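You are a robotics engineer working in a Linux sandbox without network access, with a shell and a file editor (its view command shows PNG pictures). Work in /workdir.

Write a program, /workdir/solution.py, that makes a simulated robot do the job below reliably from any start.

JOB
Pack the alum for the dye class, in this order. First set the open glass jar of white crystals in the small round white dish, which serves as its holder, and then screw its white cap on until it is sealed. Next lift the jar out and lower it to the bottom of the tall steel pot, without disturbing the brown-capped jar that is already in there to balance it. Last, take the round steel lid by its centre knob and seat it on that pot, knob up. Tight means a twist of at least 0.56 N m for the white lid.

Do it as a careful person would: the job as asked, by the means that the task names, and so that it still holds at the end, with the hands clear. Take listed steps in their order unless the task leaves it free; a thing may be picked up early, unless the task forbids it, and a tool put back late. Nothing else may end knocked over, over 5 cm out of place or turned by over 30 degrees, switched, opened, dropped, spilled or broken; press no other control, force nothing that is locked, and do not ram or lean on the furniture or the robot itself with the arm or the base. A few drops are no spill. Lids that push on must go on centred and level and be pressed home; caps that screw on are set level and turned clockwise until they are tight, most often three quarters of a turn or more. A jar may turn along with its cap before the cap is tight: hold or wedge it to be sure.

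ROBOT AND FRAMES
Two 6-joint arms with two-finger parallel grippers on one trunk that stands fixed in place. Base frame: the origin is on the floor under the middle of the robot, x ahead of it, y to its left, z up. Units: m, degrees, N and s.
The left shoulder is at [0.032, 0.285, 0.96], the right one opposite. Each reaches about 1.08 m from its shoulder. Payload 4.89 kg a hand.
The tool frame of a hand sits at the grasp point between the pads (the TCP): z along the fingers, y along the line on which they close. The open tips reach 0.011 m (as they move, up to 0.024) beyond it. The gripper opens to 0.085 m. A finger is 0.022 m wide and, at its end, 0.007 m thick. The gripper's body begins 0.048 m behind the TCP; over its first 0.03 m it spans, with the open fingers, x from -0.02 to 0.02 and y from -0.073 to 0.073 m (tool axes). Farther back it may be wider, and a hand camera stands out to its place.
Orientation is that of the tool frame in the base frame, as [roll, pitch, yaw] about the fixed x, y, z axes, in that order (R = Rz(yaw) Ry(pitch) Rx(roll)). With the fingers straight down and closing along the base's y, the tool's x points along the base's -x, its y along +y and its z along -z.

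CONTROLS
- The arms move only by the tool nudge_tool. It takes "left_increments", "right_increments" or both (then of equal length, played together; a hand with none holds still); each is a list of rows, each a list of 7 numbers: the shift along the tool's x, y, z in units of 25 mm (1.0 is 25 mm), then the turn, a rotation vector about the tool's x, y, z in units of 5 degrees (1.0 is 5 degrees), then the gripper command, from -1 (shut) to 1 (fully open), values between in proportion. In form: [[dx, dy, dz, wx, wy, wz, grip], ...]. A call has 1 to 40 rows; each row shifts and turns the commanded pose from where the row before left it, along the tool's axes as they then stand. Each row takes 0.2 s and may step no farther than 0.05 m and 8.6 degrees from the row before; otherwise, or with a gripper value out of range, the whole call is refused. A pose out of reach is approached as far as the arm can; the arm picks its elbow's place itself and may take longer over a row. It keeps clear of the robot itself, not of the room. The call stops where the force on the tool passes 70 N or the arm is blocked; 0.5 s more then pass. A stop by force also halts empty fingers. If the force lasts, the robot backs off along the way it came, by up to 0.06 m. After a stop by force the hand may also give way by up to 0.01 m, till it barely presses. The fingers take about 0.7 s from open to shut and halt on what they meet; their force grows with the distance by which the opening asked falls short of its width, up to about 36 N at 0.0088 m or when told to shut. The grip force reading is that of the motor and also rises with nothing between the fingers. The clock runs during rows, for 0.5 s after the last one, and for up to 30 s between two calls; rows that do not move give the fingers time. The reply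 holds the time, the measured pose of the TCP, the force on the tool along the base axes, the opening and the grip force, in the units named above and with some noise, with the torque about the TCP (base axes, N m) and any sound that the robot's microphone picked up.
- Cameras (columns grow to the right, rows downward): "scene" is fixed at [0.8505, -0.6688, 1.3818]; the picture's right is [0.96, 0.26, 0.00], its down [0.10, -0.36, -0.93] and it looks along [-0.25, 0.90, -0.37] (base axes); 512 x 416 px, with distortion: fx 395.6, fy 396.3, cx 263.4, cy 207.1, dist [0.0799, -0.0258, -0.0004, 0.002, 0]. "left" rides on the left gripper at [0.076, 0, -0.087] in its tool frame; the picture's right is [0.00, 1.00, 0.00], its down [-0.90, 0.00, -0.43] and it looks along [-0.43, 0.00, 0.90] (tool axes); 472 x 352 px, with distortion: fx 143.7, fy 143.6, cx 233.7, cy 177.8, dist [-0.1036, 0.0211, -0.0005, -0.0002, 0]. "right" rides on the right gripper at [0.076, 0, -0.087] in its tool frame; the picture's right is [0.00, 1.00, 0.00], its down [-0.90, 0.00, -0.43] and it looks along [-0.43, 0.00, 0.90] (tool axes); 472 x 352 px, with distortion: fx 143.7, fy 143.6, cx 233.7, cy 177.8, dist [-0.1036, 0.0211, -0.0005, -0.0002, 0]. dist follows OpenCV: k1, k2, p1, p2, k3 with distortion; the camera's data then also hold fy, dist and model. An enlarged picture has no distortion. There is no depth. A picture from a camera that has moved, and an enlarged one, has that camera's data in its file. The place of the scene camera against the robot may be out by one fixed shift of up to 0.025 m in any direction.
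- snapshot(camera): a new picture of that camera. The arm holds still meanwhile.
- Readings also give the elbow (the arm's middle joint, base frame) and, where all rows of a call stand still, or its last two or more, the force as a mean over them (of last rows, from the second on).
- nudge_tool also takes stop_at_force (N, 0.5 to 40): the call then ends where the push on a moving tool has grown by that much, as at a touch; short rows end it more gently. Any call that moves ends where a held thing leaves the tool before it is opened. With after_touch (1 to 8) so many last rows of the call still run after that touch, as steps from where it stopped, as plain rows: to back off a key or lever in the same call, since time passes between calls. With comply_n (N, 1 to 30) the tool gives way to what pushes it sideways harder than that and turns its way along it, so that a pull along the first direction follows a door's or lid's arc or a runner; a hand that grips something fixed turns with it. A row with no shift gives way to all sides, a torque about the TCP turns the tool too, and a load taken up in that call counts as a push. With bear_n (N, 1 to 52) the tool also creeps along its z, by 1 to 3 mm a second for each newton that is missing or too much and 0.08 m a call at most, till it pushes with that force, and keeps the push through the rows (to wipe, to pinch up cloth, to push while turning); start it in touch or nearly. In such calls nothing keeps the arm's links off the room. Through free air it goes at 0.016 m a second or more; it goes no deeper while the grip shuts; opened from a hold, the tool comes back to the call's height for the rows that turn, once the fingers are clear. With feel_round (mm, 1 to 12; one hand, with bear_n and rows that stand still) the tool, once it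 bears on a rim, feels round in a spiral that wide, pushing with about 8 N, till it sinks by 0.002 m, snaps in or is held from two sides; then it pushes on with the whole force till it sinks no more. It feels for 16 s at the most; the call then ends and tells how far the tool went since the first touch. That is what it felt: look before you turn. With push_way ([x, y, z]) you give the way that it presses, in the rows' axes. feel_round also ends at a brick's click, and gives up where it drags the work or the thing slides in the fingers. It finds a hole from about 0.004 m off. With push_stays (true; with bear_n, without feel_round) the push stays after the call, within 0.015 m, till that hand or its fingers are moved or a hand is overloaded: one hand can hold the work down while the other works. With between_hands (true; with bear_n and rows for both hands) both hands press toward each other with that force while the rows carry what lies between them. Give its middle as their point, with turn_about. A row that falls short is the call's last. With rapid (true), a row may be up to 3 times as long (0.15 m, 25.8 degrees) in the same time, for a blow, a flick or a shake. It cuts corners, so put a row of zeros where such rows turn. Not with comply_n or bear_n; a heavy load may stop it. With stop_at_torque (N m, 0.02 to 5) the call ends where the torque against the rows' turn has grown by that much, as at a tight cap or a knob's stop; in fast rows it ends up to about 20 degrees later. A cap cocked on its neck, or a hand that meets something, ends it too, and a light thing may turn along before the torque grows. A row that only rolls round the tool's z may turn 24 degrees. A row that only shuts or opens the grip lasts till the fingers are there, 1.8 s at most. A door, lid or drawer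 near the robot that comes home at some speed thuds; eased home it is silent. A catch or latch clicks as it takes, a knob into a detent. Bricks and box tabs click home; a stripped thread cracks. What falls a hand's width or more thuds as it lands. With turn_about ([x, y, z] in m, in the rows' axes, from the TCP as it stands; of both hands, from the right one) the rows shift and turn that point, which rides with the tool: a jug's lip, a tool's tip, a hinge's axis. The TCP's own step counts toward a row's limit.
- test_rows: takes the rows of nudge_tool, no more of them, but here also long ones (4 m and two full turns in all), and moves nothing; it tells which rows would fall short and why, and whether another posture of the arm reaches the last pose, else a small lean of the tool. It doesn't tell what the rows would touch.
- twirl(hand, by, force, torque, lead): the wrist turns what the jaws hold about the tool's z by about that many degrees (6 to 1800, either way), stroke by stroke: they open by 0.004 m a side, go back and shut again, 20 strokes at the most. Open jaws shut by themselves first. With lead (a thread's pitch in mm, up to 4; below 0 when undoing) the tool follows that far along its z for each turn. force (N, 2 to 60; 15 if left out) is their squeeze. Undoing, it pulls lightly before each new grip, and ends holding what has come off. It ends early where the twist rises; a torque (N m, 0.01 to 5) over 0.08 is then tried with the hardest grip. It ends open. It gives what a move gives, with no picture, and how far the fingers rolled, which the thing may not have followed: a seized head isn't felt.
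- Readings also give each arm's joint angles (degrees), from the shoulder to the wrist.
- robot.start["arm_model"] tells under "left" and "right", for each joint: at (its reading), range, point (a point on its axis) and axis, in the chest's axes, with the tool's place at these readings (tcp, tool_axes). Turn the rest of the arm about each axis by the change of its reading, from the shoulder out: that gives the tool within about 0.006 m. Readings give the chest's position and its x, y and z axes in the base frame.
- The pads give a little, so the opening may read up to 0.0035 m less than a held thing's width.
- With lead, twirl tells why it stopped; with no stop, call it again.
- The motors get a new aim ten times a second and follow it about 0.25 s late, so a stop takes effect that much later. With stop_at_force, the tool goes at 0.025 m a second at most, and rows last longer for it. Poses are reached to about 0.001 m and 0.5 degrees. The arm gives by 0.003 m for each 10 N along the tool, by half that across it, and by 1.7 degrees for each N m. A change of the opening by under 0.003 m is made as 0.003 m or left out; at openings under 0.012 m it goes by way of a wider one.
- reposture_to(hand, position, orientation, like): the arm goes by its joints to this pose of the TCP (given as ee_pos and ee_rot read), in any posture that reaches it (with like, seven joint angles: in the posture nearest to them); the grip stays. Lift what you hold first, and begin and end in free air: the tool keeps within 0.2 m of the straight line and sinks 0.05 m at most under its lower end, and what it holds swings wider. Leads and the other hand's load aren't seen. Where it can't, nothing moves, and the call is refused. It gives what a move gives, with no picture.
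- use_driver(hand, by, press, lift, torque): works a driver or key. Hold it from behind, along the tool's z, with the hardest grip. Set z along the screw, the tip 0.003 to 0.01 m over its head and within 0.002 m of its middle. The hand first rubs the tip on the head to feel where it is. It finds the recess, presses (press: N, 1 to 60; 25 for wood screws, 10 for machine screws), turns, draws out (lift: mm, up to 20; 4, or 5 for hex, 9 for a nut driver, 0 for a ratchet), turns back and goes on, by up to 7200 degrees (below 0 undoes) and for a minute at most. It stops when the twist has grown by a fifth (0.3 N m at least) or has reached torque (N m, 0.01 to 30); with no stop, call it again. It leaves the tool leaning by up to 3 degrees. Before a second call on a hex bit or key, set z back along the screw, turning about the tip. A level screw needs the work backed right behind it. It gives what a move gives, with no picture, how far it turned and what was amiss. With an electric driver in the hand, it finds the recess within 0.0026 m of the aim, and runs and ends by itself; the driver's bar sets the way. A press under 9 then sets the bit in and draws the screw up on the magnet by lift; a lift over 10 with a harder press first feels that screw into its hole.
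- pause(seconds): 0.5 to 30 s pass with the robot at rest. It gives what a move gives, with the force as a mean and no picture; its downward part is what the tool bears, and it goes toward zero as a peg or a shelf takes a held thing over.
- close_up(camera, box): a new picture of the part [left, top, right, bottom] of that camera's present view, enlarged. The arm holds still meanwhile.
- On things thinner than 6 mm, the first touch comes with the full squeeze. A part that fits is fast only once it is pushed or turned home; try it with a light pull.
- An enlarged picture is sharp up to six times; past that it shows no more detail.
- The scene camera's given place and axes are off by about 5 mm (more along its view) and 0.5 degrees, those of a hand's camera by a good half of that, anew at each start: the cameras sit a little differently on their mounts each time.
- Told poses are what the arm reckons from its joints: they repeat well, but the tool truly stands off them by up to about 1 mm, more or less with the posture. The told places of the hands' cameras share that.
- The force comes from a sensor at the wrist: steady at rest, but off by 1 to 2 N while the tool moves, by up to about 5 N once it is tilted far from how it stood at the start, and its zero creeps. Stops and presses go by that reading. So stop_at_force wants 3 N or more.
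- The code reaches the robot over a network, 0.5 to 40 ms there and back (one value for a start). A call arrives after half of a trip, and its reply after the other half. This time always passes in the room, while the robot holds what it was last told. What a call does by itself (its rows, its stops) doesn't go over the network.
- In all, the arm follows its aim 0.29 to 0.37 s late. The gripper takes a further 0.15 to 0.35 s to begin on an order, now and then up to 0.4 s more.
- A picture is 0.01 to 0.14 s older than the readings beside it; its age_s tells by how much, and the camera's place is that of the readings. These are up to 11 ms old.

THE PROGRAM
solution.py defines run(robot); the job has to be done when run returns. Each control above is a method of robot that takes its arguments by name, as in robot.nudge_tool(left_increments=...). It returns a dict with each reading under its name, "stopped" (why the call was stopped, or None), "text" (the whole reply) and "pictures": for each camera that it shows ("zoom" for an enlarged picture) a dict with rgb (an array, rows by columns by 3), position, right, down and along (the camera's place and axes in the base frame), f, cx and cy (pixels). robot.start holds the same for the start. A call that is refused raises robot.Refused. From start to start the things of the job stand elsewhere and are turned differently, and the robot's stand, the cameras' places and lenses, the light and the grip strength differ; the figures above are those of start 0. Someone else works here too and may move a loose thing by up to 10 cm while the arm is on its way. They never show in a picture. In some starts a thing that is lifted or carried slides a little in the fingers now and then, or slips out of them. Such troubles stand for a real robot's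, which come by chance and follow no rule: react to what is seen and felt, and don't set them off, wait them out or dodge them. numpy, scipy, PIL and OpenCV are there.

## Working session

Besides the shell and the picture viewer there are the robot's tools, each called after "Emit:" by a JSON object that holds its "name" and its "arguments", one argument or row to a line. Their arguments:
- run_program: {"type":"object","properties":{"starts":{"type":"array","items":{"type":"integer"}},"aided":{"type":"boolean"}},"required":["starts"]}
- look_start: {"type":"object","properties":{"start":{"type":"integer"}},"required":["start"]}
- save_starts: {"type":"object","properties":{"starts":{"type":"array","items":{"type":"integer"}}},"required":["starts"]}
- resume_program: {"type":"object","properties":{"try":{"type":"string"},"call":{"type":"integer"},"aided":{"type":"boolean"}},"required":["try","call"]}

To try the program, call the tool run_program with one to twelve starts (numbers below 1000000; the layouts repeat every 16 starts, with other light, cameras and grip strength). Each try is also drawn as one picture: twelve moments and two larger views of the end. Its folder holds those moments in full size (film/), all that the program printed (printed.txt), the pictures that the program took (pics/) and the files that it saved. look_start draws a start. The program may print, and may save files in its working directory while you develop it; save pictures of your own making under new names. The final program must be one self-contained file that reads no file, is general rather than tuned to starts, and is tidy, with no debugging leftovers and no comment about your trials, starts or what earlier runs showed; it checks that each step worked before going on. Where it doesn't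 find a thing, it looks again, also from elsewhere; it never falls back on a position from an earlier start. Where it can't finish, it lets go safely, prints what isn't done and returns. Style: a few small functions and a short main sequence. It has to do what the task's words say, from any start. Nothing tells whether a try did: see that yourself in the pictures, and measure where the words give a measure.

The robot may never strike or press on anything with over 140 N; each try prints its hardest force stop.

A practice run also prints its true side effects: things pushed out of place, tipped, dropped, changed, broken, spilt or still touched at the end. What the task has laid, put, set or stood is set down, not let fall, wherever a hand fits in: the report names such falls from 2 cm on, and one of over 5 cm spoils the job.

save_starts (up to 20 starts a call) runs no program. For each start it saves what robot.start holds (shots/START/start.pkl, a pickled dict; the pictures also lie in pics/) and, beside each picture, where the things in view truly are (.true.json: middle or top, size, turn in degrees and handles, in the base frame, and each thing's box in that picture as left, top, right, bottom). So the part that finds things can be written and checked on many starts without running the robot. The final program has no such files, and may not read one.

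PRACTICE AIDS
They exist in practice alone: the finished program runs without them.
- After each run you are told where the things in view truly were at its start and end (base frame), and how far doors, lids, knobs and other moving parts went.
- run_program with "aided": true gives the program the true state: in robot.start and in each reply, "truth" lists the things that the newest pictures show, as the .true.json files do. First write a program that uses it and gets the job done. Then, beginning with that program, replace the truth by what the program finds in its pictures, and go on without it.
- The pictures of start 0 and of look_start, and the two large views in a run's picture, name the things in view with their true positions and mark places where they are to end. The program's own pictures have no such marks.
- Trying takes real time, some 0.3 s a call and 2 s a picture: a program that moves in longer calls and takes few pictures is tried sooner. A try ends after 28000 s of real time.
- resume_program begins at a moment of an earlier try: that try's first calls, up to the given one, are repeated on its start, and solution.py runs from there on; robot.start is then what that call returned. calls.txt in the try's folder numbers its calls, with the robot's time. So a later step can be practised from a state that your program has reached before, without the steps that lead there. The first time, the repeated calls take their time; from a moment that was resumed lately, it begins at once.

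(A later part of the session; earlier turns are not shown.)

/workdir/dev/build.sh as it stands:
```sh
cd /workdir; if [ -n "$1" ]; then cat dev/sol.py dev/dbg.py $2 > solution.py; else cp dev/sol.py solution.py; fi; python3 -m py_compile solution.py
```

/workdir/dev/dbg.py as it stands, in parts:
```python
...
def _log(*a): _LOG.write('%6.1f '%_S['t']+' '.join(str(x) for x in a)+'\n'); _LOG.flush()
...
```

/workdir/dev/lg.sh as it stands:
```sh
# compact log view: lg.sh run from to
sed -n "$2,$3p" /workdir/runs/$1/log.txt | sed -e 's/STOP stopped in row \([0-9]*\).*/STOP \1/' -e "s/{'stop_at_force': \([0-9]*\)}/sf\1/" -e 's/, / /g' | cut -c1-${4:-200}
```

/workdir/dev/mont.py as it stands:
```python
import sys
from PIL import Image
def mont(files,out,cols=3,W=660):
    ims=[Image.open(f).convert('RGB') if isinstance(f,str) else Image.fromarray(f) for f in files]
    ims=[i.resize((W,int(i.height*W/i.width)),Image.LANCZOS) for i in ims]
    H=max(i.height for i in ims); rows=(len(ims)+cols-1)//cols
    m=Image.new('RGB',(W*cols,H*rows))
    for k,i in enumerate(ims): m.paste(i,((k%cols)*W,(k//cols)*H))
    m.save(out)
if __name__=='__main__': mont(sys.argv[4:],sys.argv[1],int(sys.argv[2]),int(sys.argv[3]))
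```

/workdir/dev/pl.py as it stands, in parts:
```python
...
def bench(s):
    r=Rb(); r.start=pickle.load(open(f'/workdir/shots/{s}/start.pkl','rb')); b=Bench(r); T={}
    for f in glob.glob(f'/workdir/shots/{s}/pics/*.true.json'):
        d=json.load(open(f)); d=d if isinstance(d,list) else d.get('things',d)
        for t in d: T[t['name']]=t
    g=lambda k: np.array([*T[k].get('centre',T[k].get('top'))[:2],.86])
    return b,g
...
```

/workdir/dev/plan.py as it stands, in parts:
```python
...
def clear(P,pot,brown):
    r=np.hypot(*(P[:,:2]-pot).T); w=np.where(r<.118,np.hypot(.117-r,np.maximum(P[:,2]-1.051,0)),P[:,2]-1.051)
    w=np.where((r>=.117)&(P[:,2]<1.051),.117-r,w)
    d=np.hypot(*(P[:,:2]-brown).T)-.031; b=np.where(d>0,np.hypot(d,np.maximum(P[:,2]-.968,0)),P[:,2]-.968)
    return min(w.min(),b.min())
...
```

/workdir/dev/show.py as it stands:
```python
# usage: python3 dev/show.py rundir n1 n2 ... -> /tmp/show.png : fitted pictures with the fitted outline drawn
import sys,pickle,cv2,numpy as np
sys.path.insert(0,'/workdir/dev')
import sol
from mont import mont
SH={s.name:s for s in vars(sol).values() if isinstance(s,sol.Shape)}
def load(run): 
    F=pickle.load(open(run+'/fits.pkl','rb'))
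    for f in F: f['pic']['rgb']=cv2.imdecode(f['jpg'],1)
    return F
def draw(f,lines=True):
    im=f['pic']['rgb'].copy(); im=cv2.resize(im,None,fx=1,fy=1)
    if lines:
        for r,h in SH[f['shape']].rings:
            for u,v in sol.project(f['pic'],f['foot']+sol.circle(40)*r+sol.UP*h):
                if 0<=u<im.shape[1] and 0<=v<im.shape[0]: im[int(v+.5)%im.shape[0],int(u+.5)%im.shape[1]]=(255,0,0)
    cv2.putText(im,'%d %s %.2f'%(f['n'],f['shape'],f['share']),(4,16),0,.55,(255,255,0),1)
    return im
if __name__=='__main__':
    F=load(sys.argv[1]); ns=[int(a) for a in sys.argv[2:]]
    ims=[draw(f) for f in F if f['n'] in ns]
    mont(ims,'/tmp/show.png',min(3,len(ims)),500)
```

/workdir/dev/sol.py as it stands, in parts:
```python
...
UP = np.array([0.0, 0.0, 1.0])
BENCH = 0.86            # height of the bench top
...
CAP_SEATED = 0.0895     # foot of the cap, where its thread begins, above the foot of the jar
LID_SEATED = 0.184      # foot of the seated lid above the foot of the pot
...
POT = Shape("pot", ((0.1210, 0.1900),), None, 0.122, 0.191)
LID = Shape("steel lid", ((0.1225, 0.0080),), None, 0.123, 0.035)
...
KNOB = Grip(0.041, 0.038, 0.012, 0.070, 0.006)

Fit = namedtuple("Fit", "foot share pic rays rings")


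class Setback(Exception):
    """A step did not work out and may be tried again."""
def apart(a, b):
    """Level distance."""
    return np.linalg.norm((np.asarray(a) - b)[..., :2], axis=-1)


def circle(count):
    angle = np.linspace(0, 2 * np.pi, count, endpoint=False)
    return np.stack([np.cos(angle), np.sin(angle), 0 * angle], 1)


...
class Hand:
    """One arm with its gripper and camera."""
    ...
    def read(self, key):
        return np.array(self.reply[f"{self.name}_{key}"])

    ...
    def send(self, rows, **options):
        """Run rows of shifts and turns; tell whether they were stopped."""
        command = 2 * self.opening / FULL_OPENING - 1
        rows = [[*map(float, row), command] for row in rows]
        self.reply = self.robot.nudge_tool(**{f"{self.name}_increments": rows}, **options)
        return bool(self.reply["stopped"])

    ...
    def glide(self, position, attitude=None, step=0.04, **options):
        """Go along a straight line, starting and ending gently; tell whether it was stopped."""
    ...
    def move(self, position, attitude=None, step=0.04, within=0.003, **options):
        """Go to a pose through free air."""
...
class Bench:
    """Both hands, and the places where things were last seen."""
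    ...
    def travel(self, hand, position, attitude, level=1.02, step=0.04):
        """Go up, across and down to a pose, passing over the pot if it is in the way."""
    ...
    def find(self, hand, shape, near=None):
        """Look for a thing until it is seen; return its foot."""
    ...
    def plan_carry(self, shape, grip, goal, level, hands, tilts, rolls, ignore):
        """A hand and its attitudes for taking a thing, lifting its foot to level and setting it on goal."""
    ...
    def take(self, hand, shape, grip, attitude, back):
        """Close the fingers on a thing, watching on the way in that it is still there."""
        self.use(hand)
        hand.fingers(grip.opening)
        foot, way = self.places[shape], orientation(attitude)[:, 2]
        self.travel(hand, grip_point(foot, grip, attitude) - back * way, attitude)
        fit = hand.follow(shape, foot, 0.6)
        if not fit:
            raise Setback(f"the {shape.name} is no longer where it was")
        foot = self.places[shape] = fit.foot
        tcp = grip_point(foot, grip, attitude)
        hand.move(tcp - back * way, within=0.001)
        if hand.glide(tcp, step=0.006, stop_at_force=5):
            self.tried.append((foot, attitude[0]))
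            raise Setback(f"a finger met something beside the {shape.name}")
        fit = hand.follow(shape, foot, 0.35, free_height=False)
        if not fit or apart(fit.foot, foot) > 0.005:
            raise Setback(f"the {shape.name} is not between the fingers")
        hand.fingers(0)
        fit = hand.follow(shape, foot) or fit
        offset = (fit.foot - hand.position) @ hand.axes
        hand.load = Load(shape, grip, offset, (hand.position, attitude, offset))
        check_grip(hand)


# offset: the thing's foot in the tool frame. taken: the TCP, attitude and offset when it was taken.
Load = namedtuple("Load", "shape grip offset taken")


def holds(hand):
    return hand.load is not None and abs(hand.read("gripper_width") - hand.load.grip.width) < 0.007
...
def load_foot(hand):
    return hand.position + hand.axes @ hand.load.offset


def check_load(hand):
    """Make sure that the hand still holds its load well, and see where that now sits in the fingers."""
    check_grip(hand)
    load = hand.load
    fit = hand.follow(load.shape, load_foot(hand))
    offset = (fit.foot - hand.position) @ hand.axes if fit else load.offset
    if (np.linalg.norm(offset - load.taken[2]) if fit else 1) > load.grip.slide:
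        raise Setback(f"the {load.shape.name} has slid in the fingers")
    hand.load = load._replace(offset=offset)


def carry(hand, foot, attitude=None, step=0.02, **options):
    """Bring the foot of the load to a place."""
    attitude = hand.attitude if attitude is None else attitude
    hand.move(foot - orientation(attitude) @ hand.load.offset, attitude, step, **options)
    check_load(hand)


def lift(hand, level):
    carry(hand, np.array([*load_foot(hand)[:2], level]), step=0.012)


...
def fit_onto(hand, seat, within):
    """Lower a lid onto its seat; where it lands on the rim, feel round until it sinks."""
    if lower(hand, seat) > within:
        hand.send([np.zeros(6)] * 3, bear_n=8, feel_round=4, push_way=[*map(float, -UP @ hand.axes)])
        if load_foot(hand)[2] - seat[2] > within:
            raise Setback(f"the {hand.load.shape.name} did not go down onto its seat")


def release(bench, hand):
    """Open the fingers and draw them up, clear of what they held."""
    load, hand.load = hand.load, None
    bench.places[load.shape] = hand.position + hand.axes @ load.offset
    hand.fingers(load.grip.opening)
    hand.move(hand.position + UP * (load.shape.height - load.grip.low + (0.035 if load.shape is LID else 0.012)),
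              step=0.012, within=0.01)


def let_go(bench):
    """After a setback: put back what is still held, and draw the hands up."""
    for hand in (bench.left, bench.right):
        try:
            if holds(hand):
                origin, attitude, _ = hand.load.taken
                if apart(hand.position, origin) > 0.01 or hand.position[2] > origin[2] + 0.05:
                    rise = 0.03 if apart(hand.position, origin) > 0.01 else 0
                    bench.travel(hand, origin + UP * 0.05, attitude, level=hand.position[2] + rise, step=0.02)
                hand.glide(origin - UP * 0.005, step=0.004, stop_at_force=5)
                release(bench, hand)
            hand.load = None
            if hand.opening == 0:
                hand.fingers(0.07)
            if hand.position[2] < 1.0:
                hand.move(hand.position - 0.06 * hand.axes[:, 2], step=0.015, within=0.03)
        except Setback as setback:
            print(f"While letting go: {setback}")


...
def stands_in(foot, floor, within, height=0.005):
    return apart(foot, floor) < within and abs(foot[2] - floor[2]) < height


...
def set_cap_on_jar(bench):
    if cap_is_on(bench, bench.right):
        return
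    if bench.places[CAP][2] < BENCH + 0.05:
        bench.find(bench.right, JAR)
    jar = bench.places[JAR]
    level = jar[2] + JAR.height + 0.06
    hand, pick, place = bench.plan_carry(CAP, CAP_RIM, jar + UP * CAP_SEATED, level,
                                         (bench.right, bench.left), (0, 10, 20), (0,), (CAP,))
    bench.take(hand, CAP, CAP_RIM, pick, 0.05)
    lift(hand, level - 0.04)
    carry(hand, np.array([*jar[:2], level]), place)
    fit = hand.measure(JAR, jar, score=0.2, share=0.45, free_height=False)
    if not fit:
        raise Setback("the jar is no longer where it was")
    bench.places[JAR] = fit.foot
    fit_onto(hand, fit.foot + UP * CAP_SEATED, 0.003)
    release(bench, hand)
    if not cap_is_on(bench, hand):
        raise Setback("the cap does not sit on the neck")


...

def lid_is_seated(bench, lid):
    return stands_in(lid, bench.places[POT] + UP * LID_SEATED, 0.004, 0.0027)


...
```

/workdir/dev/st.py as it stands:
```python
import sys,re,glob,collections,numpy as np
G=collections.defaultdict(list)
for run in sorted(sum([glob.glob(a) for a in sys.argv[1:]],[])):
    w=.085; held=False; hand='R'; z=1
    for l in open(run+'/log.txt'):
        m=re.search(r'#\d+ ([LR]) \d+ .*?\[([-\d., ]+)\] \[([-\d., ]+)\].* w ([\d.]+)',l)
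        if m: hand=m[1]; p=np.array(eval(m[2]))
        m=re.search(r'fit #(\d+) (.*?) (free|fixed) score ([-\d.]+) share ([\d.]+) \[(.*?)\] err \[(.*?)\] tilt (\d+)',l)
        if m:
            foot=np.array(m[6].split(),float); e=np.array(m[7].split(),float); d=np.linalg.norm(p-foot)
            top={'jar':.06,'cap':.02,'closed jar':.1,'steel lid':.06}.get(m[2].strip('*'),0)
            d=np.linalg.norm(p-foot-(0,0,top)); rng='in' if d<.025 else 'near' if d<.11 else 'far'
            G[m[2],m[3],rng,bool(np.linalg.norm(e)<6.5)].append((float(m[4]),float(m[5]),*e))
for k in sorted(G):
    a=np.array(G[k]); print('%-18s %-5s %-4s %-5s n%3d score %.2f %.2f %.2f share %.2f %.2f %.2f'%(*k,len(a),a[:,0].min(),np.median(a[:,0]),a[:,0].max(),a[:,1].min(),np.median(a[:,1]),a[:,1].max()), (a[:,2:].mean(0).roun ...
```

```bash
cd /workdir; python3 dev/show.py runs/015_start10 255 285 177 207; cat dev/e4.py; python3 dev/st.py 'runs/015*'
```

```text
import sys,glob,re,collections,numpy as np
sys.path.insert(0,'/workdir/dev')
import show,sol
from sol import *
G=collections.defaultdict(list)
for run in sorted(sum([glob.glob(a) for a in sys.argv[1:]],[])):
    seen=set(); step=''; steps={}
    for l in open(run+'/log.txt'):
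        if '=====' in l: step=l.split('=====')[1].split()[:3]; step=step[0][:4]+step[2][:3] if len(step)>2 else ''
        m=re.search(r'fit #(\d+)',l)
        if m: steps[int(m[1])]=step
    for f in show.load(run):
        t=f['truth']
        if f['n'] in seen or not t or f['n']<30 or t['tilt']>2: continue
        seen.add(f['n']); sh=show.SH[f['shape']]
        if not sh.mix or sh is BROWN_JAR: continue
        tf=np.array([*t['centre'][:2],t['foot_top_z'][0]])
        if apart(tf,f['near'])>.03: continue
        d=np.linalg.norm(f['pic']['position']-tf-UP*sh.rings[0][1]); rng='in' if d<.135 else 'near' if d<.225 else 'far'
        r=[]
        for g in (sh,sh._replace(mix=None)):
            C=candidates(f['pic'],g,f['near'],.016); F=[(s,fit_outline(f['pic'],g,c,f['free'])) for s,c in C if s>.6*C[0][0] or s==C[0][0]]
            s,b=max(F,key=lambda x:x[1].share); r+=[s,b.share,*(b.foot-tf)*1000]
        G[sh.name,steps[f['n']],'free' if f['free'] else 'fix',rng].append(r)
np.set_printoptions(precision=1,suppress=True,floatmode='fixed')
for k in sorted(G):
    a=np.array(G[k]); print('%-10s %-7s %-4s %-4s n%2d'%(*k,len(a)),*['| sc %.2f sh %.2f %s max %s'%(a[:,i].min(),a[:,i+1].min(),np.median(a[:,i+2:i+5],0),abs(a[:,i+2:i+5]).max(0)) for i in (0,5)])
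brown-capped jar   free  far  False n  1 score 0.57 0.57 0.57 share 0.41 0.41 0.41 
brown-capped jar   free  far  True  n  7 score 0.57 0.69 0.78 share 0.75 0.88 0.93 (array([-1.3, -0.5, -0.5]), array([0.9, 1. , 1.3]))
cap                free  far  False n  2 score 0.25 0.26 0.27 share 0.41 0.44 0.47 
cap                free  far  True  n 18 score 0.55 0.76 0.78 share 0.77 0.94 0.99 (array([-1.1, -0.4,  1.3]), array([0.9, 0.9, 1.9]))
cap*               fixed in   True  n  6 score 0.66 0.76 0.84 share 1.00 1.00 1.00 (array([-0.5,  0. , -0.8]), array([0.8, 0.5, 0.1]))
cap*               free  in   True  n 24 score 0.60 0.66 0.77 share 0.92 0.97 0.99 (array([-0.1,  0. , -1. ]), array([0.8, 0.7, 0.4]))
cap*               free  near True  n  6 score 0.86 0.88 0.90 share 0.94 1.00 1.00 (array([-0.4, -0.1, -0.8]), array([0.6, 0.6, 0.1]))
closed jar         free  far  False n  3 score 0.30 0.35 0.47 share 0.81 0.83 0.93 
closed jar         free  far  True  n 28 score 0.36 0.64 0.72 share 0.71 0.95 0.98 (array([ 0. ,  0. , -0.4]), array([1.1, 0.8, 2.6]))
closed jar*        fixed in   True  n  7 score 0.54 0.63 0.77 share 0.53 0.82 0.97 (array([ 0.6, -0.1, -0.4]), array([0.2, 0.7, 0.9]))
closed jar*        free  far  True  n  6 score 0.71 0.74 0.77 share 0.97 1.00 1.00 (array([-0.2, -0. ,  1.4]), array([0.7, 0.8, 0.3]))
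closed jar*        free  in   True  n 32 score 0.48 0.64 0.72 share 0.60 0.82 0.97 (array([ 0.6, -0.4, -0.7]), array([0.4, 1.3, 0.7]))
closed jar*        free  near True  n 13 score 0.62 0.80 0.84 share 0.71 0.94 1.00 (array([-0.1,  0.1,  0.4]), array([0.6, 0.9, 1.1]))
dish               fixed far  True  n  6 score 0.45 0.52 0.53 share 0.67 0.76 0.82 (array([-0. , -0.1,  0.2]), array([0.6, 0.6, 0.2]))
dish               free  far  False n  8 score 0.46 0.64 0.79 share 0.86 0.95 1.00 
dish               free  far  True  n 58 score 0.57 0.74 0.80 share 0.72 0.90 1.00 (array([-0.2, -0.1,  1.3]), array([1.6, 2. , 2.4]))
jar                fixed far  True  n  6 score 0.39 0.41 0.43 share 0.65 0.72 0.85 (array([-0. , -0. ,  0.1]), array([0.7, 0.9, 0.5]))
jar                free  far  False n  1 score 0.48 0.48 0.48 share 0.53 0.53 0.53 
jar                free  far  True  n 18 score 0.43 0.55 0.66 share 0.77 0.94 1.00 (array([-0.2, -0.1,  0. ]), array([0.6, 0.9, 0.5]))
jar*               fixed in   True  n  6 score 0.65 0.70 0.76 share 0.48 0.84 0.95 (array([ 0.1, -0.1, -0.3]), array([0.8, 0.8, 0.1]))
jar*               free  in   True  n 31 score 0.69 0.74 0.78 share 0.78 0.93 0.97 (array([ 0.6,  0.3, -0.2]), array([1.2, 0.6, 0.5]))
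jar*               free  near True  n  6 score 0.71 0.72 0.78 share 0.91 0.94 0.98 (array([-0. ,  0.1, -0.3]), array([0.6, 0.7, 0.1]))
pot*               fixed far  True  n  6 score 0.48 0.57 0.63 share 0.72 0.77 0.86 (array([ 1.6, -0.8, -0.4]), array([0.4, 1.1, 0.4]))
pot*               free  far  False n  1 score 0.70 0.70 0.70 share 0.96 0.96 0.96 
pot*               free  far  True  n 22 score 0.48 0.74 0.80 share 0.82 0.93 0.99 (array([ 0.8, -0.2,  0.3]), array([0.8, 1.1, 1.3]))
steel lid*         fixed in   True  n  8 score 0.38 0.44 0.44 share 0.68 0.72 0.78 (array([ 1.2, -0.5,  0.9]), array([0.8, 0.5, 0.4]))
steel lid*         free  far  True  n 16 score 0.60 0.70 0.77 share 0.72 0.92 0.99 (array([ 0.7, -0.5,  0.4]), array([0.9, 0.8, 0.8]))
steel lid*         free  in   False n  1 score 0.23 0.23 0.23 share 0.56 0.56 0.56 
steel lid*         free  in   True  n 50 score 0.30 0.36 0.43 share 0.70 0.78 0.84 (array([ 1. , -0.5,  1.6]), array([0.8, 0.9, 0.7]))
steel lid*         free  near False n  1 score 0.34 0.34 0.34 share 0.38 0.38 0.38 
steel lid*         free  near True  n  8 score 0.59 0.62 0.65 share 0.88 0.89 0.92 (array([ 1. , -0.5,  0.9]), array([0.8, 0.5, 0.4]))
```

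View /tmp/show.png

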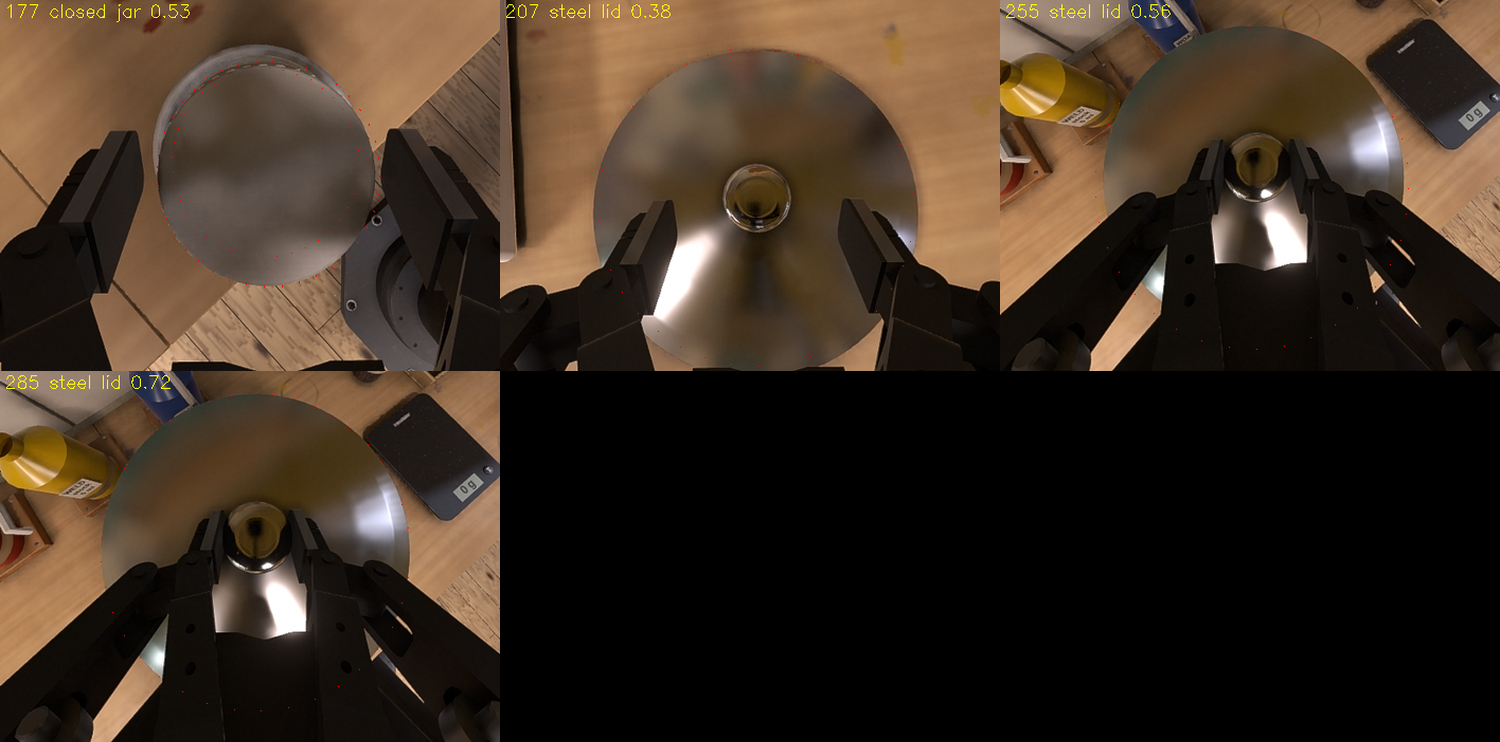

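```bash
cd /workdir; python3 - <<'E'
s=open('dev/sol.py').read()
def rep(a,b):
    global s
    assert s.count(a)==1,a
    s=s.replace(a,b)
rep("hand.load = Load(shape, grip, offset, (hand.position, attitude, offset))","hand.load = Load(shape, grip, offset, offset, [])")
rep('''# offset: the thing's foot in the tool frame. taken: the TCP, attitude and offset when it was taken.
Load = namedtuple("Load", "shape grip offset taken")


''','')
rep('''Fit = namedtuple("Fit", "foot share pic rays rings")
''','''# offset: a held thing's foot in the tool frame, now and when it was taken. trail: the poses passed since.
Load = namedtuple("Load", "shape grip offset first_offset trail")
Fit = namedtuple("Fit", "foot share pic rays rings")
''')
rep("offset - load.taken[2]","offset - load.first_offset")
rep('''    attitude = hand.attitude if attitude is None else attitude
    hand.move(foot''','''    attitude = hand.attitude if attitude is None else attitude
    hand.load.trail.append((hand.position, hand.attitude))
    hand.move(foot''')
rep('''                origin, attitude, _ = hand.load.taken
                if apart(hand.position, origin) > 0.01 or hand.position[2] > origin[2] + 0.05:
                    rise = 0.03 if apart(hand.position, origin) > 0.01 else 0
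                    bench.travel(hand, origin + UP * 0.05, attitude, level=hand.position[2] + rise, step=0.02)
                hand.glide(origin - UP * 0.005, step=0.004, stop_at_force=5)
''','''                (origin, attitude), *trail = hand.load.trail
                for position, passed in reversed(trail):
                    hand.glide(position + UP * 0.025, passed, step=0.012)
                hand.glide(origin - UP * 0.005, attitude, step=0.004, stop_at_force=5)
''')
rep('"""After a setback: put back what is still held, and draw the hands up."""','"""After a setback: take what is still held back the way it came, and draw the hands clear."""')
open('dev/sol.py','w').write(s)
E
grep -n "def lower" -A12 dev/sol.py | head -30
cat > dev/fault.py <<'E'

# ======== fault injection: the program's belief is made wrong once at each stage ========
_done=set()
def _once(k):
    if k in _done: return False
    _done.add(k); _log('!!!!! fault',k); return True
_take=Bench.take
def _t(self,hand,shape,grip,att,back):
    if shape is not LID and _once('take '+shape.name): self.places[shape]=self.places[shape]+(0.0,-0.035,0)
    return _take(self,hand,shape,grip,att,back)
Bench.take=_t
_meas=Hand.measure
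def _m(self,shape,near,*a,**k):
    if self.load and shape.name!=self.load.shape.name and _once('goal '+shape.name): return None
    return _meas(self,shape,near,*a,**k)
Hand.measure=_m
_lower=lower
def lower(hand,goal):
    n=hand.load.shape.name
    if n=='steel lid' and _once('offset lid'): return _lower(hand,goal+(-0.003,0.003,0))
    r=_lower(hand,goal)
    if n in('closed jar','jar') and _once('lower '+n): return 0.02
    return r
E
sh dev/build.sh dbg dev/fault.py
```

```text
514:def lower(hand, goal):
515-    """Lower the load until something bears it; return how far above the goal that is."""
516-    for _ in range(2):
517-        carry(hand, np.array([*goal[:2], min(load_foot(hand)[2], goal[2] + 0.012)]), step=0.006,
518-              within=0.0006, stop_at_force=6)
519-        if apart(load_foot(hand), goal) < 0.001:
520-            break
521-    hand.glide(goal - UP * 0.008 - orientation(hand.attitude) @ hand.load.offset, step=0.002, stop_at_force=5)
522-    check_grip(hand)
523-    return load_foot(hand)[2] - goal[2]
524-
525-
526-def fit_onto(hand, seat, within):
--
761:def lower_jar_into_pot(bench):
762-    pot = bench.find(bench.busy, POT)
763-    bench.find(bench.busy, BROWN_JAR, pot)
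764-    if jar_is_in_pot(bench, bench.busy):
765-        return
766-    hand, pick, place, spot = plan_into_pot(bench)
767-    mouth = pot_mouth(bench, hand)
768-    bench.take(hand, CLOSED_JAR, JAR_TOP, pick, 0.06)
769-    lift(hand, mouth[2])
770-    carry(hand, mouth, place)
771-    if not hand.measure(POT, pot, share=0.25, reach=0.008, free_height=False):
772-        raise Setback("the pot is no longer where it was")
773-    carry(hand, spot + UP * 0.122, step=0.006, stop_at_force=6)
```

Emit:
{"name": "run_program", "arguments": {
  "starts": [12,15],
  "aided": true
}}

```text
start 12: the program ran to its end; ended at 1062 s after 522 calls; force stops 0; side effects: none; picture: runs/016_start12/film.png
truly, at the start (base frame, m): alum jar middle [0.631, -0.255, 0.909], turned 101.0 degrees; weighing dish top [0.63, -0.092, 0.868], turned 124.0 degrees; mordant pot middle [0.887, -0.13, 0.956], turned -91.0 degrees; stock pot lid middle [0.821, 0.226, 0.89], turned -94.0 degrees
truly, at the end (base frame, m): alum jar middle [0.91, -0.16, 0.914], turned 73.0 degrees; weighing dish top [0.63, -0.092, 0.868], turned 124.0 degrees; mordant pot middle [0.883, -0.122, 0.956], turned -95.0 degrees; stock pot lid middle [0.883, -0.124, 1.075], turned -111.0 degrees; kitchen scale tare button middle [0.684, -0.555, 0.879], slid to -0.0 (shut 0.0, open 0.002); tongs middle [0.665, 0.654, 0.875], turned -90.0 degrees; right hot plate heat dial middle [0.774, 0.565, 0.903], turned to 210.0 degrees (shut 210.0, open 0.0)
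truly, parts that move: right hot plate heat dial turns from 210 (shut) to 0 (open) degrees: 210 at the start, 210 to 210 on the way, 210 at the end; woad dye bottle pump slides from 0 (shut) to 13 (open) mm: -0 at the start, -0 to -0 on the way, -0 at the end; weld dye bottle pump slides from 0 (shut) to 13 (open) mm: -0 at the start, -0 to -0 on the way, -0 at the end; dye bench second drawer slides from 0 (shut) to 340 (open) mm: 0 at the start, 0 to 0 on the way, 0 at the end; kitchen scale tare button slides from 0 (shut) to 2 (open) mm: -0 at the start, -0 to -0 on the way, -0 at the end; dye bench third drawer slides from 0 (shut) to 340 (open) mm: 0 at the start, 0 to 0 on the way, 0 at the end; small spray bottle trigger turns from 0 (shut) to 20 (open) degrees: -0 at the start, -0 to -0 on the way, -0 at the end; madder dye bottle pump slides from 0 (shut) to 13 (open) mm: -0 at the start, -0 to -0 on the way, -0 at the end
Setback in setting the jar in the dish: the jar is no longer where it was
Setback in setting the jar in the dish: the dish is no longer where it was
Setback in setting the jar in the dish: the jar did not go down into the dish
Setback in setting the cap on the jar: the cap is no longer where it was
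Setback in setting the cap on the jar: the jar is no longer where it was
Setback in lowering the jar into the pot: the closed jar is no longer where it was
Setback in lowering the jar into the pot: the pot is no longer where it was
Setback in lowering the jar into the pot: the jar did not reach the bottom of the pot
Setback in seating the lid on the pot: the lid is not seated
Setback in seating the lid on the pot: the left hand was stopped: stopped in row 5 (left hand): the force on the tool changed by as much as was asked; the commanded pose now lies on the row's line, as far along as the tool got
Setback in seating the lid on the pot: the left hand was stopped: stopped in row 5 (left hand): the force on the tool changed by as much as was asked; the commanded pose now lies on the row's line, as far along as the tool got
Setback in seating the lid on the pot: the left hand was stopped: stopped in row 4 (left hand): the force on the tool changed by as much as was asked; the commanded pose now lies on the row's line, as far along as the tool got
Setback in seating the lid on the pot: the left hand was stopped: stopped in row 4 (left hand): the force on the tool changed by as much as was asked; the commanded pose now lies on the row's line, as far along as the tool got
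Setback in seating the lid on the pot: the left hand was stopped: stopped in row 5 (left hand): the force on the tool changed by as much as was asked; the commanded pose now lies on the row's line, as far along as the tool got
Setback in seating the lid on the pot: the left hand was stopped: stopped in row 5 (left hand): the force on the tool changed by as much as was asked; the commanded pose now lies on the row's line, as far along as the tool got
Setback in seating the lid on the pot: the left hand was stopped: stopped in row 4 (left hand): the force on the tool changed by as much as was asked; the commanded pose now lies on the row's line, as far along as the tool got
Not done: seating the lid on the pot

start 15: the program ran to its end; ended at 801 s after 401 calls; force stops 0; side effects: none; picture: runs/016_start15/film.png
truly, at the start (base frame, m): alum jar middle [0.753, -0.181, 0.909], turned 142.0 degrees; weighing dish top [0.724, -0.048, 0.868], turned 90.0 degrees; mordant pot middle [0.937, -0.08, 0.956], turned -91.0 degrees; stock pot lid middle [0.788, 0.244, 0.89], turned 9.0 degrees
truly, at the end (base frame, m): weighing dish top [0.724, -0.048, 0.868], turned 90.0 degrees; mordant pot middle [0.937, -0.078, 0.956], turned -92.0 degrees; stock pot lid middle [0.938, -0.078, 1.074], turned -10.0 degrees
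truly, parts that move: woad dye bottle pump slides from 0 (shut) to 13 (open) mm: -0 at the start, -0 to -0 on the way, -0 at the end; dye bench second drawer slides from 0 (shut) to 340 (open) mm: 0 at the start, 0 to 0 on the way, 0 at the end; kitchen scale tare button slides from 0 (shut) to 2 (open) mm: -0 at the start, -0 to -0 on the way, -0 at the end; small spray bottle trigger turns from 0 (shut) to 20 (open) degrees: -0 at the start, -0 to -0 on the way, -0 at the end; dye bench third drawer slides from 0 (shut) to 340 (open) mm: 0 at the start, 0 to 0 on the way, 0 at the end; weld dye bottle pump slides from 0 (shut) to 13 (open) mm: -0 at the start, -0 to -0 on the way, -0 at the end; right hot plate heat dial turns from 210 (shut) to 0 (open) degrees: 210 at the start, 210 to 210 on the way, 210 at the end; madder dye bottle pump slides from 0 (shut) to 13 (open) mm: -0 at the start, -0 to -0 on the way, -0 at the end
Setback in setting the jar in the dish: the jar is no longer where it was
Setback in setting the jar in the dish: the dish is no longer where it was
Setback in setting the jar in the dish: the jar did not go down into the dish
Setback in setting the cap on the jar: the cap is no longer where it was
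Setback in setting the cap on the jar: the jar is no longer where it was
Setback in lowering the jar into the pot: the closed jar is no longer where it was
Setback in lowering the jar into the pot: the pot is no longer where it was
Setback in lowering the jar into the pot: the jar did not reach the bottom of the pot
The alum is packed.
```

```bash
cd /workdir; for r in 016_start12 016_start15; do echo $r; grep -n "pot\* free\|leant\|hardest\|!!!!!" runs/$r/log.txt | cut -c1-230; done; n=$(grep -n "offset lid" runs/016_start12/log.txt | cut -d: -f1); sh dev/lg.sh 016_start12 $((n-4)) $((n+44)) 230
```

```text
016_start12
5:   7.9    fit #4 pot* free score 0.75 share 0.94 [ 0.8884 -0.1335  0.8587] err [ 1.4 -3.5 -1.3] tilt 0
44:  83.4 !!!!! fault take jar
70: 112.1 !!!!! fault goal dish
104: 159.0 !!!!! fault lower jar
155: 224.4 !!!!! fault take cap
182: 259.5 !!!!! fault goal jar
291: 435.5    fit #253 pot* free score 0.80 share 0.98 [ 0.8882 -0.1299  0.8598] err [ 1.2  0.1 -0.2] tilt 0
299: 439.5 !!!!! fault take closed jar
308: 463.8    fit #265 pot* free score 0.79 share 0.97 [ 0.8876 -0.1298  0.8599] err [ 0.6  0.2 -0.1] tilt 0
333: 500.2 !!!!! fault goal pot
347: 542.7    fit #298 pot* free score 0.77 share 0.96 [ 0.8882 -0.1303  0.8598] err [ 1.2 -0.3 -0.2] tilt 0
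380: 597.6 !!!!! fault lower closed jar
397: 648.7    fit #340 pot* free score 0.79 share 0.97 [ 0.8877 -0.1304  0.8595] err [ 0.7 -0.4 -0.5] tilt 0
439: 731.4    fit #376 pot* free score 0.75 share 0.82 [ 0.8885 -0.1308  0.8593] err [ 1.5 -0.8 -0.7] tilt 0
462: 768.3 !!!!! fault offset lid
016_start15
5:   7.7    fit #4 pot* free score 0.77 share 0.93 [ 0.9372 -0.0833  0.8618] err [ 0.2 -3.3  1.8] tilt 0
45:  85.3 !!!!! fault take jar
71: 113.8 !!!!! fault goal dish
105: 160.3 !!!!! fault lower jar
153: 224.5 !!!!! fault take cap
180: 259.6 !!!!! fault goal jar
284: 431.0    fit #246 pot* free score 0.71 share 0.96 [ 0.9384 -0.08    0.8599] err [ 1.4  0.  -0.1] tilt 0
291: 434.7 !!!!! fault take closed jar
301: 461.9    fit #260 pot* free score 0.76 share 0.96 [ 0.9385 -0.0801  0.8595] err [ 1.5 -0.1 -0.5] tilt 0
324: 497.4 !!!!! fault goal pot
338: 539.6    fit #292 pot* free score 0.76 share 0.96 [ 0.9386 -0.08    0.8597] err [ 1.6 -0.  -0.3] tilt 0
369: 593.8 !!!!! fault lower closed jar
385: 643.9    fit #332 pot* free score 0.77 share 0.94 [ 0.9384 -0.0803  0.8594] err [ 1.4 -0.3 -0.6] tilt 0
428: 728.0    fit #370 pot* free score 0.69 share 0.83 [ 0.9377 -0.0812  0.8607] err [ 0.7 -1.2  0.7] tilt 0
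451: 765.2 !!!!! fault offset lid
 766.2 #393 L 28  [0.8748 -0.1258 1.1382] [179.6 -39.8 -45.6] F [2.7 -0.6 -4.1] Tz -0.12 w 0.0407 q 24.0 161.6  
 766.2    fit #394 steel lid* free score 0.31 share 0.73 [ 0.8781 -0.1303  1.076 ] err [ 0.1 -1.3  2. ] tilt 0
 768.3 #395 L 7 sf6 [0.8778 -0.1268 1.1184] [-179.8 -40.1 -46.0] F [3.0 -1.0 -4.2] Tz -0.1 w 0.0407 q 27.4 161.5  
 768.3    fit #396 steel lid* free score 0.32 share 0.72 [ 0.8827 -0.1312  1.0559] err [ 1.7 -1.2  1.9] tilt 0
 768.3 !!!!! fault offset lid
 769.5 #397 L 3 sf6 [0.8813 -0.1235 1.1174] [-179.8 -40.1 -46.0] F [2.6 -0.8 -4.6] Tz -0.08 w 0.0407 q 26.9 161.2  
 770.5 #398 L 2 sf6 [0.8808 -0.1228 1.1184] [179.5 -40.1 -45.5] F [3.0 -0.8 -4.2] Tz -0.12 w 0.0407 q 26.9 161.4  
 771.5 #399 L 2 sf6 [0.881 -0.1233 1.1176] [-179.8 -40.0 -46.0] F [3.6 -1.1 -4.0] Tz -0.14 w 0.0407 q 26.9 161.2  
 771.5    fit #400 steel lid* free score 0.29 share 0.66 [ 0.8856 -0.1272  1.0552] err [ 1.6 -0.2  1.2] tilt 0
 773.7 #401 L 16 sf5 [0.8808 -0.1241 1.1125] [-179.8 -40.0 -46.0] F [2.9 -1.2 -4.1] Tz -0.08 w 0.0407 q 27.9 161.2 STOP 8
 773.7 == lower -> 0.006740331442507408
 787.8 #402 L 3 {'bear_n': 8 'feel_round': 4} [0.8824 -0.1163 1.1068] [179.7 -40.2 -44.8] F [-2.0 -2.1 1.2] Tz -0.15 w 0.0407 q 30.7 161.7  [('the left tool went since the first touch' [0.0011 0.0078 -0.004])]
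 787.8 time_s: 787.8
left_ee_pos: [0.8824 -0.1163 1.1068]
left_ee_rot: [179.7 -40.2 -44.8]
left_contact_force: [-2.0 -2.1 1.2]
left_mean force: [3.1 -2.28 3.48]
left_wrist_torque: [-0.15 0.35 -0.15]
left_gripper_width: 0.0407
left_finger_force: 26.7
left_joint angles: [21.5 55.2 0.0 30.7 123.6 74.9 161.7]
left_elbow: [0.3821 0.285 1.2029]
right_ee_pos: [0.4485 -0.4187 1.1782]
right_ee
 787.8 == release
 790.0 #403 L 1  [0.8824 -0.1164 1.1069] [179.7 -40.1 -44.8] F [2.8 -1.1 -1.3] Tz -0.09 w 0.0708 q 30.7 161.8  
 791.8 #404 L 6  [0.8837 -0.1162 1.1358] [-179.7 -40.0 -46.2] F [2.9 -0.9 -2.0] Tz -0.12 w 0.0708 q 23.5 160.6  
 797.2 #405 L 24  [0.825 -0.0899 1.2109] [-145.1 0.0 -125.5] F [1.6 -0.7 -1.4] Tz -0.01 w 0.0708 q 28.7 80.1  
 802.6 #406 L 24  [0.765 -0.063 1.2868] [179.8 30.1 154.2] F [1.4 -0.1 -0.3] Tz -0.02 w 0.0708 q 22.9 -0.3  
 802.6    fit #407 steel lid* free score 0.69 share 0.92 [ 0.8877 -0.1203  1.0449] err [ 1.7 -0.3  0.9] tilt 0
 802.6 PRINT Setback in seating the lid on the pot: the lid is not seated
 802.6 == let_go
 803.7 #408 L 2  [0.7658 -0.0619 1.2868] [-179.6 30.0 155.1] F [2.3 -0.9 -0.5] Tz 0.01 w 0.0708 q 22.8 0.3  
 803.7    fit #409 steel lid* free score 0.70 share 0.87 [ 0.8873 -0.1202  1.045 ] err [ 1.3 -0.2  1. ] tilt 0
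 804.7 #410 L 1  [0.7658 -0.0619 1.2868] [-179.6 30.0 155.0] F [2.2 -0.4 -0.8] Tz -0.01 w 0.0708 q 22.8 0.3  
 810.1 #411 L 24  [0.808 -0.0728 1.223] [-145.2 0.3 -125.4] F [1.9 -0.5 -0.4] Tz -0.04 w 0.0708 q 35.9 79.5  
 815.5 #412 L 24  [0.8509 -0.0831 1.1613] [-179.8 -40.0 -45.4] F [2.1 -0.3 -1.8] Tz -0.08 w 0.0708 q 39.9 160.1  
 815.5    fit #413 steel lid* free score 0.57 share 0.79 [ 0.8868 -0.1208  1.0452] err [ 0.8 -0.8  1.2] tilt 0
 816.6 #414 L 2  [0.8513 -0.0845 1.1604] [179.5 -40.0 -45.0] F [2.9 -0.9 -1.0] Tz -0.1 w 0.0708 q 39.7 160.4  
 817.6 #415 L 2  [0.8503 -0.0841 1.1616] [-179.8 -40.0 -45.5] F [2.6 -0.7 -1.4] Tz -0.09 w 0.0708 q 39.9 160.2  
 822.1 #416 L 19 sf5 [0.8814 -0.1164 1.108] [-179.8 -40.0 -45.4] F [2.8 -0.2 -2.0] Tz -0.14 w 0.0708 q 30.7 161.3  
 822.1    fit #417 steel lid* fixed score 0.34 share 0.62 [ 0.8869 -0.1208  1.0452] err [ 0.9 -0.8  1.2] tilt 0
 823.7 #418 L 1  [0.8814 -0.1161 1.1083] [-179.8 -40.1 -45.4] F [2.3 -0.6 1.3] Tz -0.29 w 0.0407 q 30.8 161.3  
 823.7    fit #419 steel lid* free score 0.30 share 0.69 [ 0.8862 -0.1208  1.0458] err [ 1.2 -0.8  1.8] tilt 0
 825.3 #420 L 5 sf6 [0.8802 -0.1208 1.112] [179.6 -39.9 -45.2] F [1.8 -0.1 -2.8] Tz -0.1 w 0.0407 q 28.9 161.6 STOP 5
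 825.3 PRINT Setback in seating the lid on the pot: the left hand was stopped: stopped in row 5 (left hand): the force on the tool changed by as much as was asked; the commanded pose now lies on the row's line as far along as the 
 825.3 == let_go
 827.1 #421 L 5 sf5 [0.881 -0.1178 1.1083] [179.8 -40.2 -45.2] F [2.9 -0.1 -1.2] Tz -0.07 w 0.0407 q 30.8 161.6 STOP 5
 827.1 == release
```

```bash
cd /workdir; python3 - <<'E'
s=open('dev/sol.py').read()
def rep(a,b):
    global s
    assert s.count(a)==1,a
    s=s.replace(a,b)
a=s.index("def fit_onto("); b=s.index("def release(")
s=s[:a]+s[b:]
rep('''    fit_onto(hand, fit.foot + UP * CAP_SEATED, 0.003)
''','''    seat = fit.foot + UP * CAP_SEATED
    if lower(hand, seat) > 0.003:       # on the rim: feel round until it sinks
        hand.send([np.zeros(6)] * 3, bear_n=8, feel_round=4, push_way=[*map(float, -UP @ hand.axes)])
        if load_foot(hand)[2] - seat[2] > 0.003:
            raise Setback("the cap did not go down over the neck")
''')
a=s.index("def lid_is_seated("); b=s.index("STEPS = ")
s=s[:a]+'''def carry_lid_over_pot(hand, pot, attitude):
    """Rise clear of the pot's handles, and come in from the front: spouts reach out behind the pot."""
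    level = pot[2] + POT.height + 0.025
    lift(hand, BENCH + 0.07)
    foot = pot + (load_foot(hand) - pot) * max(1, 0.31 / apart(load_foot(hand), pot))
    carry(hand, np.array([min(foot[0], pot[0] - 0.02), foot[1], BENCH + 0.07]), step=0.01)
    lift(hand, level)
    carry(hand, np.array([pot[0] - 0.01, pot[1], level]), attitude)
    carry(hand, pot + (-0.006, 0, LID_SEATED + 0.013), step=0.006, stop_at_force=6)


def lid_is_seated(bench, hand):
    return stands_in(bench.find(hand, LID), bench.places[POT] + UP * LID_SEATED, 0.008, 0.0027)


def seat_lid(bench):
    if lid_is_seated(bench, bench.left):
        return
    on_pot = bench.places[LID][2] > BENCH + 0.1
    pot = bench.places[POT] if on_pot else bench.find(bench.left, POT)
    seat = pot + UP * LID_SEATED
    hand, pick, place = bench.plan_carry(LID, KNOB, seat, seat[2] + 0.032, (bench.left, bench.right),
                                         (35, 40, 45, 50, 55), (-180, 180), (LID,))
    bench.take(hand, LID, KNOB, pick, 0.07)
    if on_pot:
        lift(hand, seat[2] + 0.016)
    else:
        carry_lid_over_pot(hand, pot, place)
    for shift in (0, *-0.0025 * circle(6)):     # where it lands on the rim, try a little to each side
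        if lower(hand, seat + shift) < 0.0035:
            break
        lift(hand, seat[2] + 0.013)
    else:
        raise Setback("the lid did not go down onto its seat")
    release(bench, hand)
    if not lid_is_seated(bench, hand):
        raise Setback("the lid is not seated")


'''+s[b:]
open('dev/sol.py','w').write(s)
E
cat > dev/fault2.py <<'E'

# ======== fault injection for the lid ========
_done=set()
def _once(k):
    if k in _done: return False
    _done.add(k); _log('!!!!! fault',k); return True
STEPS=(STEPS[0],STEPS[-1])
_find=Bench.find
def _f(self,hand,shape,near=None):
    r=_find(self,hand,shape,near)
    if shape is POT and LID in self.places and _once('pot offset'):
        r=self.places[POT]=r+(-0.003,0.003,0)
    return r
Bench.find=_f
_seated=lid_is_seated
def lid_is_seated(b,h):
    r=_seated(b,h)
    return False if r and _once('unseated') else r
E
sh dev/build.sh dbg dev/fault2.py
```

```text
(no output)
```

Emit:
{"name": "run_program", "arguments": {
  "starts": [12,13],
  "aided": true
}}

```text
start 12: the program ran to its end; ended at 162 s after 83 calls; force stops 0; side effects: none; picture: runs/017_start12/film.png
truly, at the start (base frame, m): alum jar middle [0.631, -0.255, 0.909], turned 101.0 degrees; weighing dish top [0.63, -0.092, 0.868], turned 124.0 degrees; mordant pot middle [0.887, -0.13, 0.956], turned -91.0 degrees; stock pot lid middle [0.821, 0.226, 0.89], turned -94.0 degrees
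truly, at the end (base frame, m): alum jar middle [0.631, -0.255, 0.909], turned 101.0 degrees; weighing dish top [0.63, -0.092, 0.868], turned 124.0 degrees; mordant pot middle [0.887, -0.13, 0.956], turned -91.0 degrees; stock pot lid middle [0.886, -0.131, 1.074], turned -115.0 degrees; white lid middle [0.67, -0.34, 0.867], turned -90.0 degrees; tongs middle [0.665, 0.654, 0.875], turned -90.0 degrees; right hot plate heat dial middle [0.774, 0.565, 0.903], turned to 210.0 degrees (shut 210.0, open 0.0)
truly, parts that move: right hot plate heat dial turns from 210 (shut) to 0 (open) degrees: 210 at the start, 210 to 210 on the way, 210 at the end; woad dye bottle pump slides from 0 (shut) to 13 (open) mm: -0 at the start, -0 to -0 on the way, -0 at the end; weld dye bottle pump slides from 0 (shut) to 13 (open) mm: -0 at the start, -0 to -0 on the way, -0 at the end; dye bench second drawer slides from 0 (shut) to 340 (open) mm: 0 at the start, 0 to 0 on the way, 0 at the end; madder dye bottle pump slides from 0 (shut) to 13 (open) mm: -0 at the start, -0 to -0 on the way, -0 at the end; dye bench first drawer slides from 0 (shut) to 340 (open) mm: 0 at the start, 0 to 0 on the way, 0 at the end; small spray bottle trigger turns from 0 (shut) to 20 (open) degrees: -0 at the start, -0 to -0 on the way, -0 at the end; kitchen scale tare button slides from 0 (shut) to 2 (open) mm: -0 at the start, -0 to -0 on the way, -0 at the end
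Setback in seating the lid on the pot: the lid is not seated
The alum is packed.

start 13: the program ran to its end; ended at 667 s after 272 calls; force stops 0; side effects: none; picture: runs/017_start13/film.png
truly, at the start (base frame, m): alum jar middle [0.607, -0.104, 0.909], turned -98.0 degrees; weighing dish top [0.614, 0.074, 0.868], turned 119.0 degrees; mordant pot middle [0.887, -0.03, 0.956], turned -91.0 degrees; stock pot lid middle [0.703, 0.34, 0.89], turned -112.0 degrees
truly, at the end (base frame, m): alum jar middle [0.607, -0.104, 0.909], turned -98.0 degrees; weighing dish top [0.614, 0.074, 0.868], turned 119.0 degrees; mordant pot middle [0.887, -0.03, 0.956], turned -91.0 degrees; stock pot lid middle [0.887, -0.03, 1.074], turned -140.0 degrees; white lid middle [0.67, -0.24, 0.867], turned -90.0 degrees; kitchen scale middle [0.77, -0.4, 0.869], turned -90.0 degrees
truly, parts that move: woad dye bottle pump slides from 0 (shut) to 13 (open) mm: -0 at the start, -0 to 0.2 on the way, -0 at the end; dye bench second drawer slides from 0 (shut) to 340 (open) mm: 0 at the start, 0 to 0 on the way, 0 at the end; madder dye bottle pump slides from 0 (shut) to 13 (open) mm: -0 at the start, -0 to -0 on the way, -0 at the end; weld dye bottle pump slides from 0 (shut) to 13 (open) mm: -0 at the start, -0 to -0 on the way, -0 at the end; right hot plate heat dial turns from 210 (shut) to 0 (open) degrees: 210 at the start, 210 to 210 on the way, 210 at the end; dye bench first drawer slides from 0 (shut) to 340 (open) mm: 0 at the start, 0 to 0 on the way, 0 at the end; small spray bottle trigger turns from 0 (shut) to 20 (open) degrees: -0 at the start, -0 to -0 on the way, -0 at the end; kitchen scale tare button slides from 0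 (shut) to 2 (open) mm: -0 at the start, -0 to -0 on the way, -0 at the end
Setback in seating the lid on the pot: the steel lid has slid in the fingers
Setback in seating the lid on the pot: the steel lid has slid in the fingers
Setback in seating the lid on the pot: the steel lid has slid in the fingers
Setback in seating the lid on the pot: the steel lid has slid in the fingers
Setback in seating the lid on the pot: the steel lid has slid in the fingers
Setback in seating the lid on the pot: the steel lid has slid in the fingers
Setback in seating the lid on the pot: the lid is not seated
The alum is packed.
```

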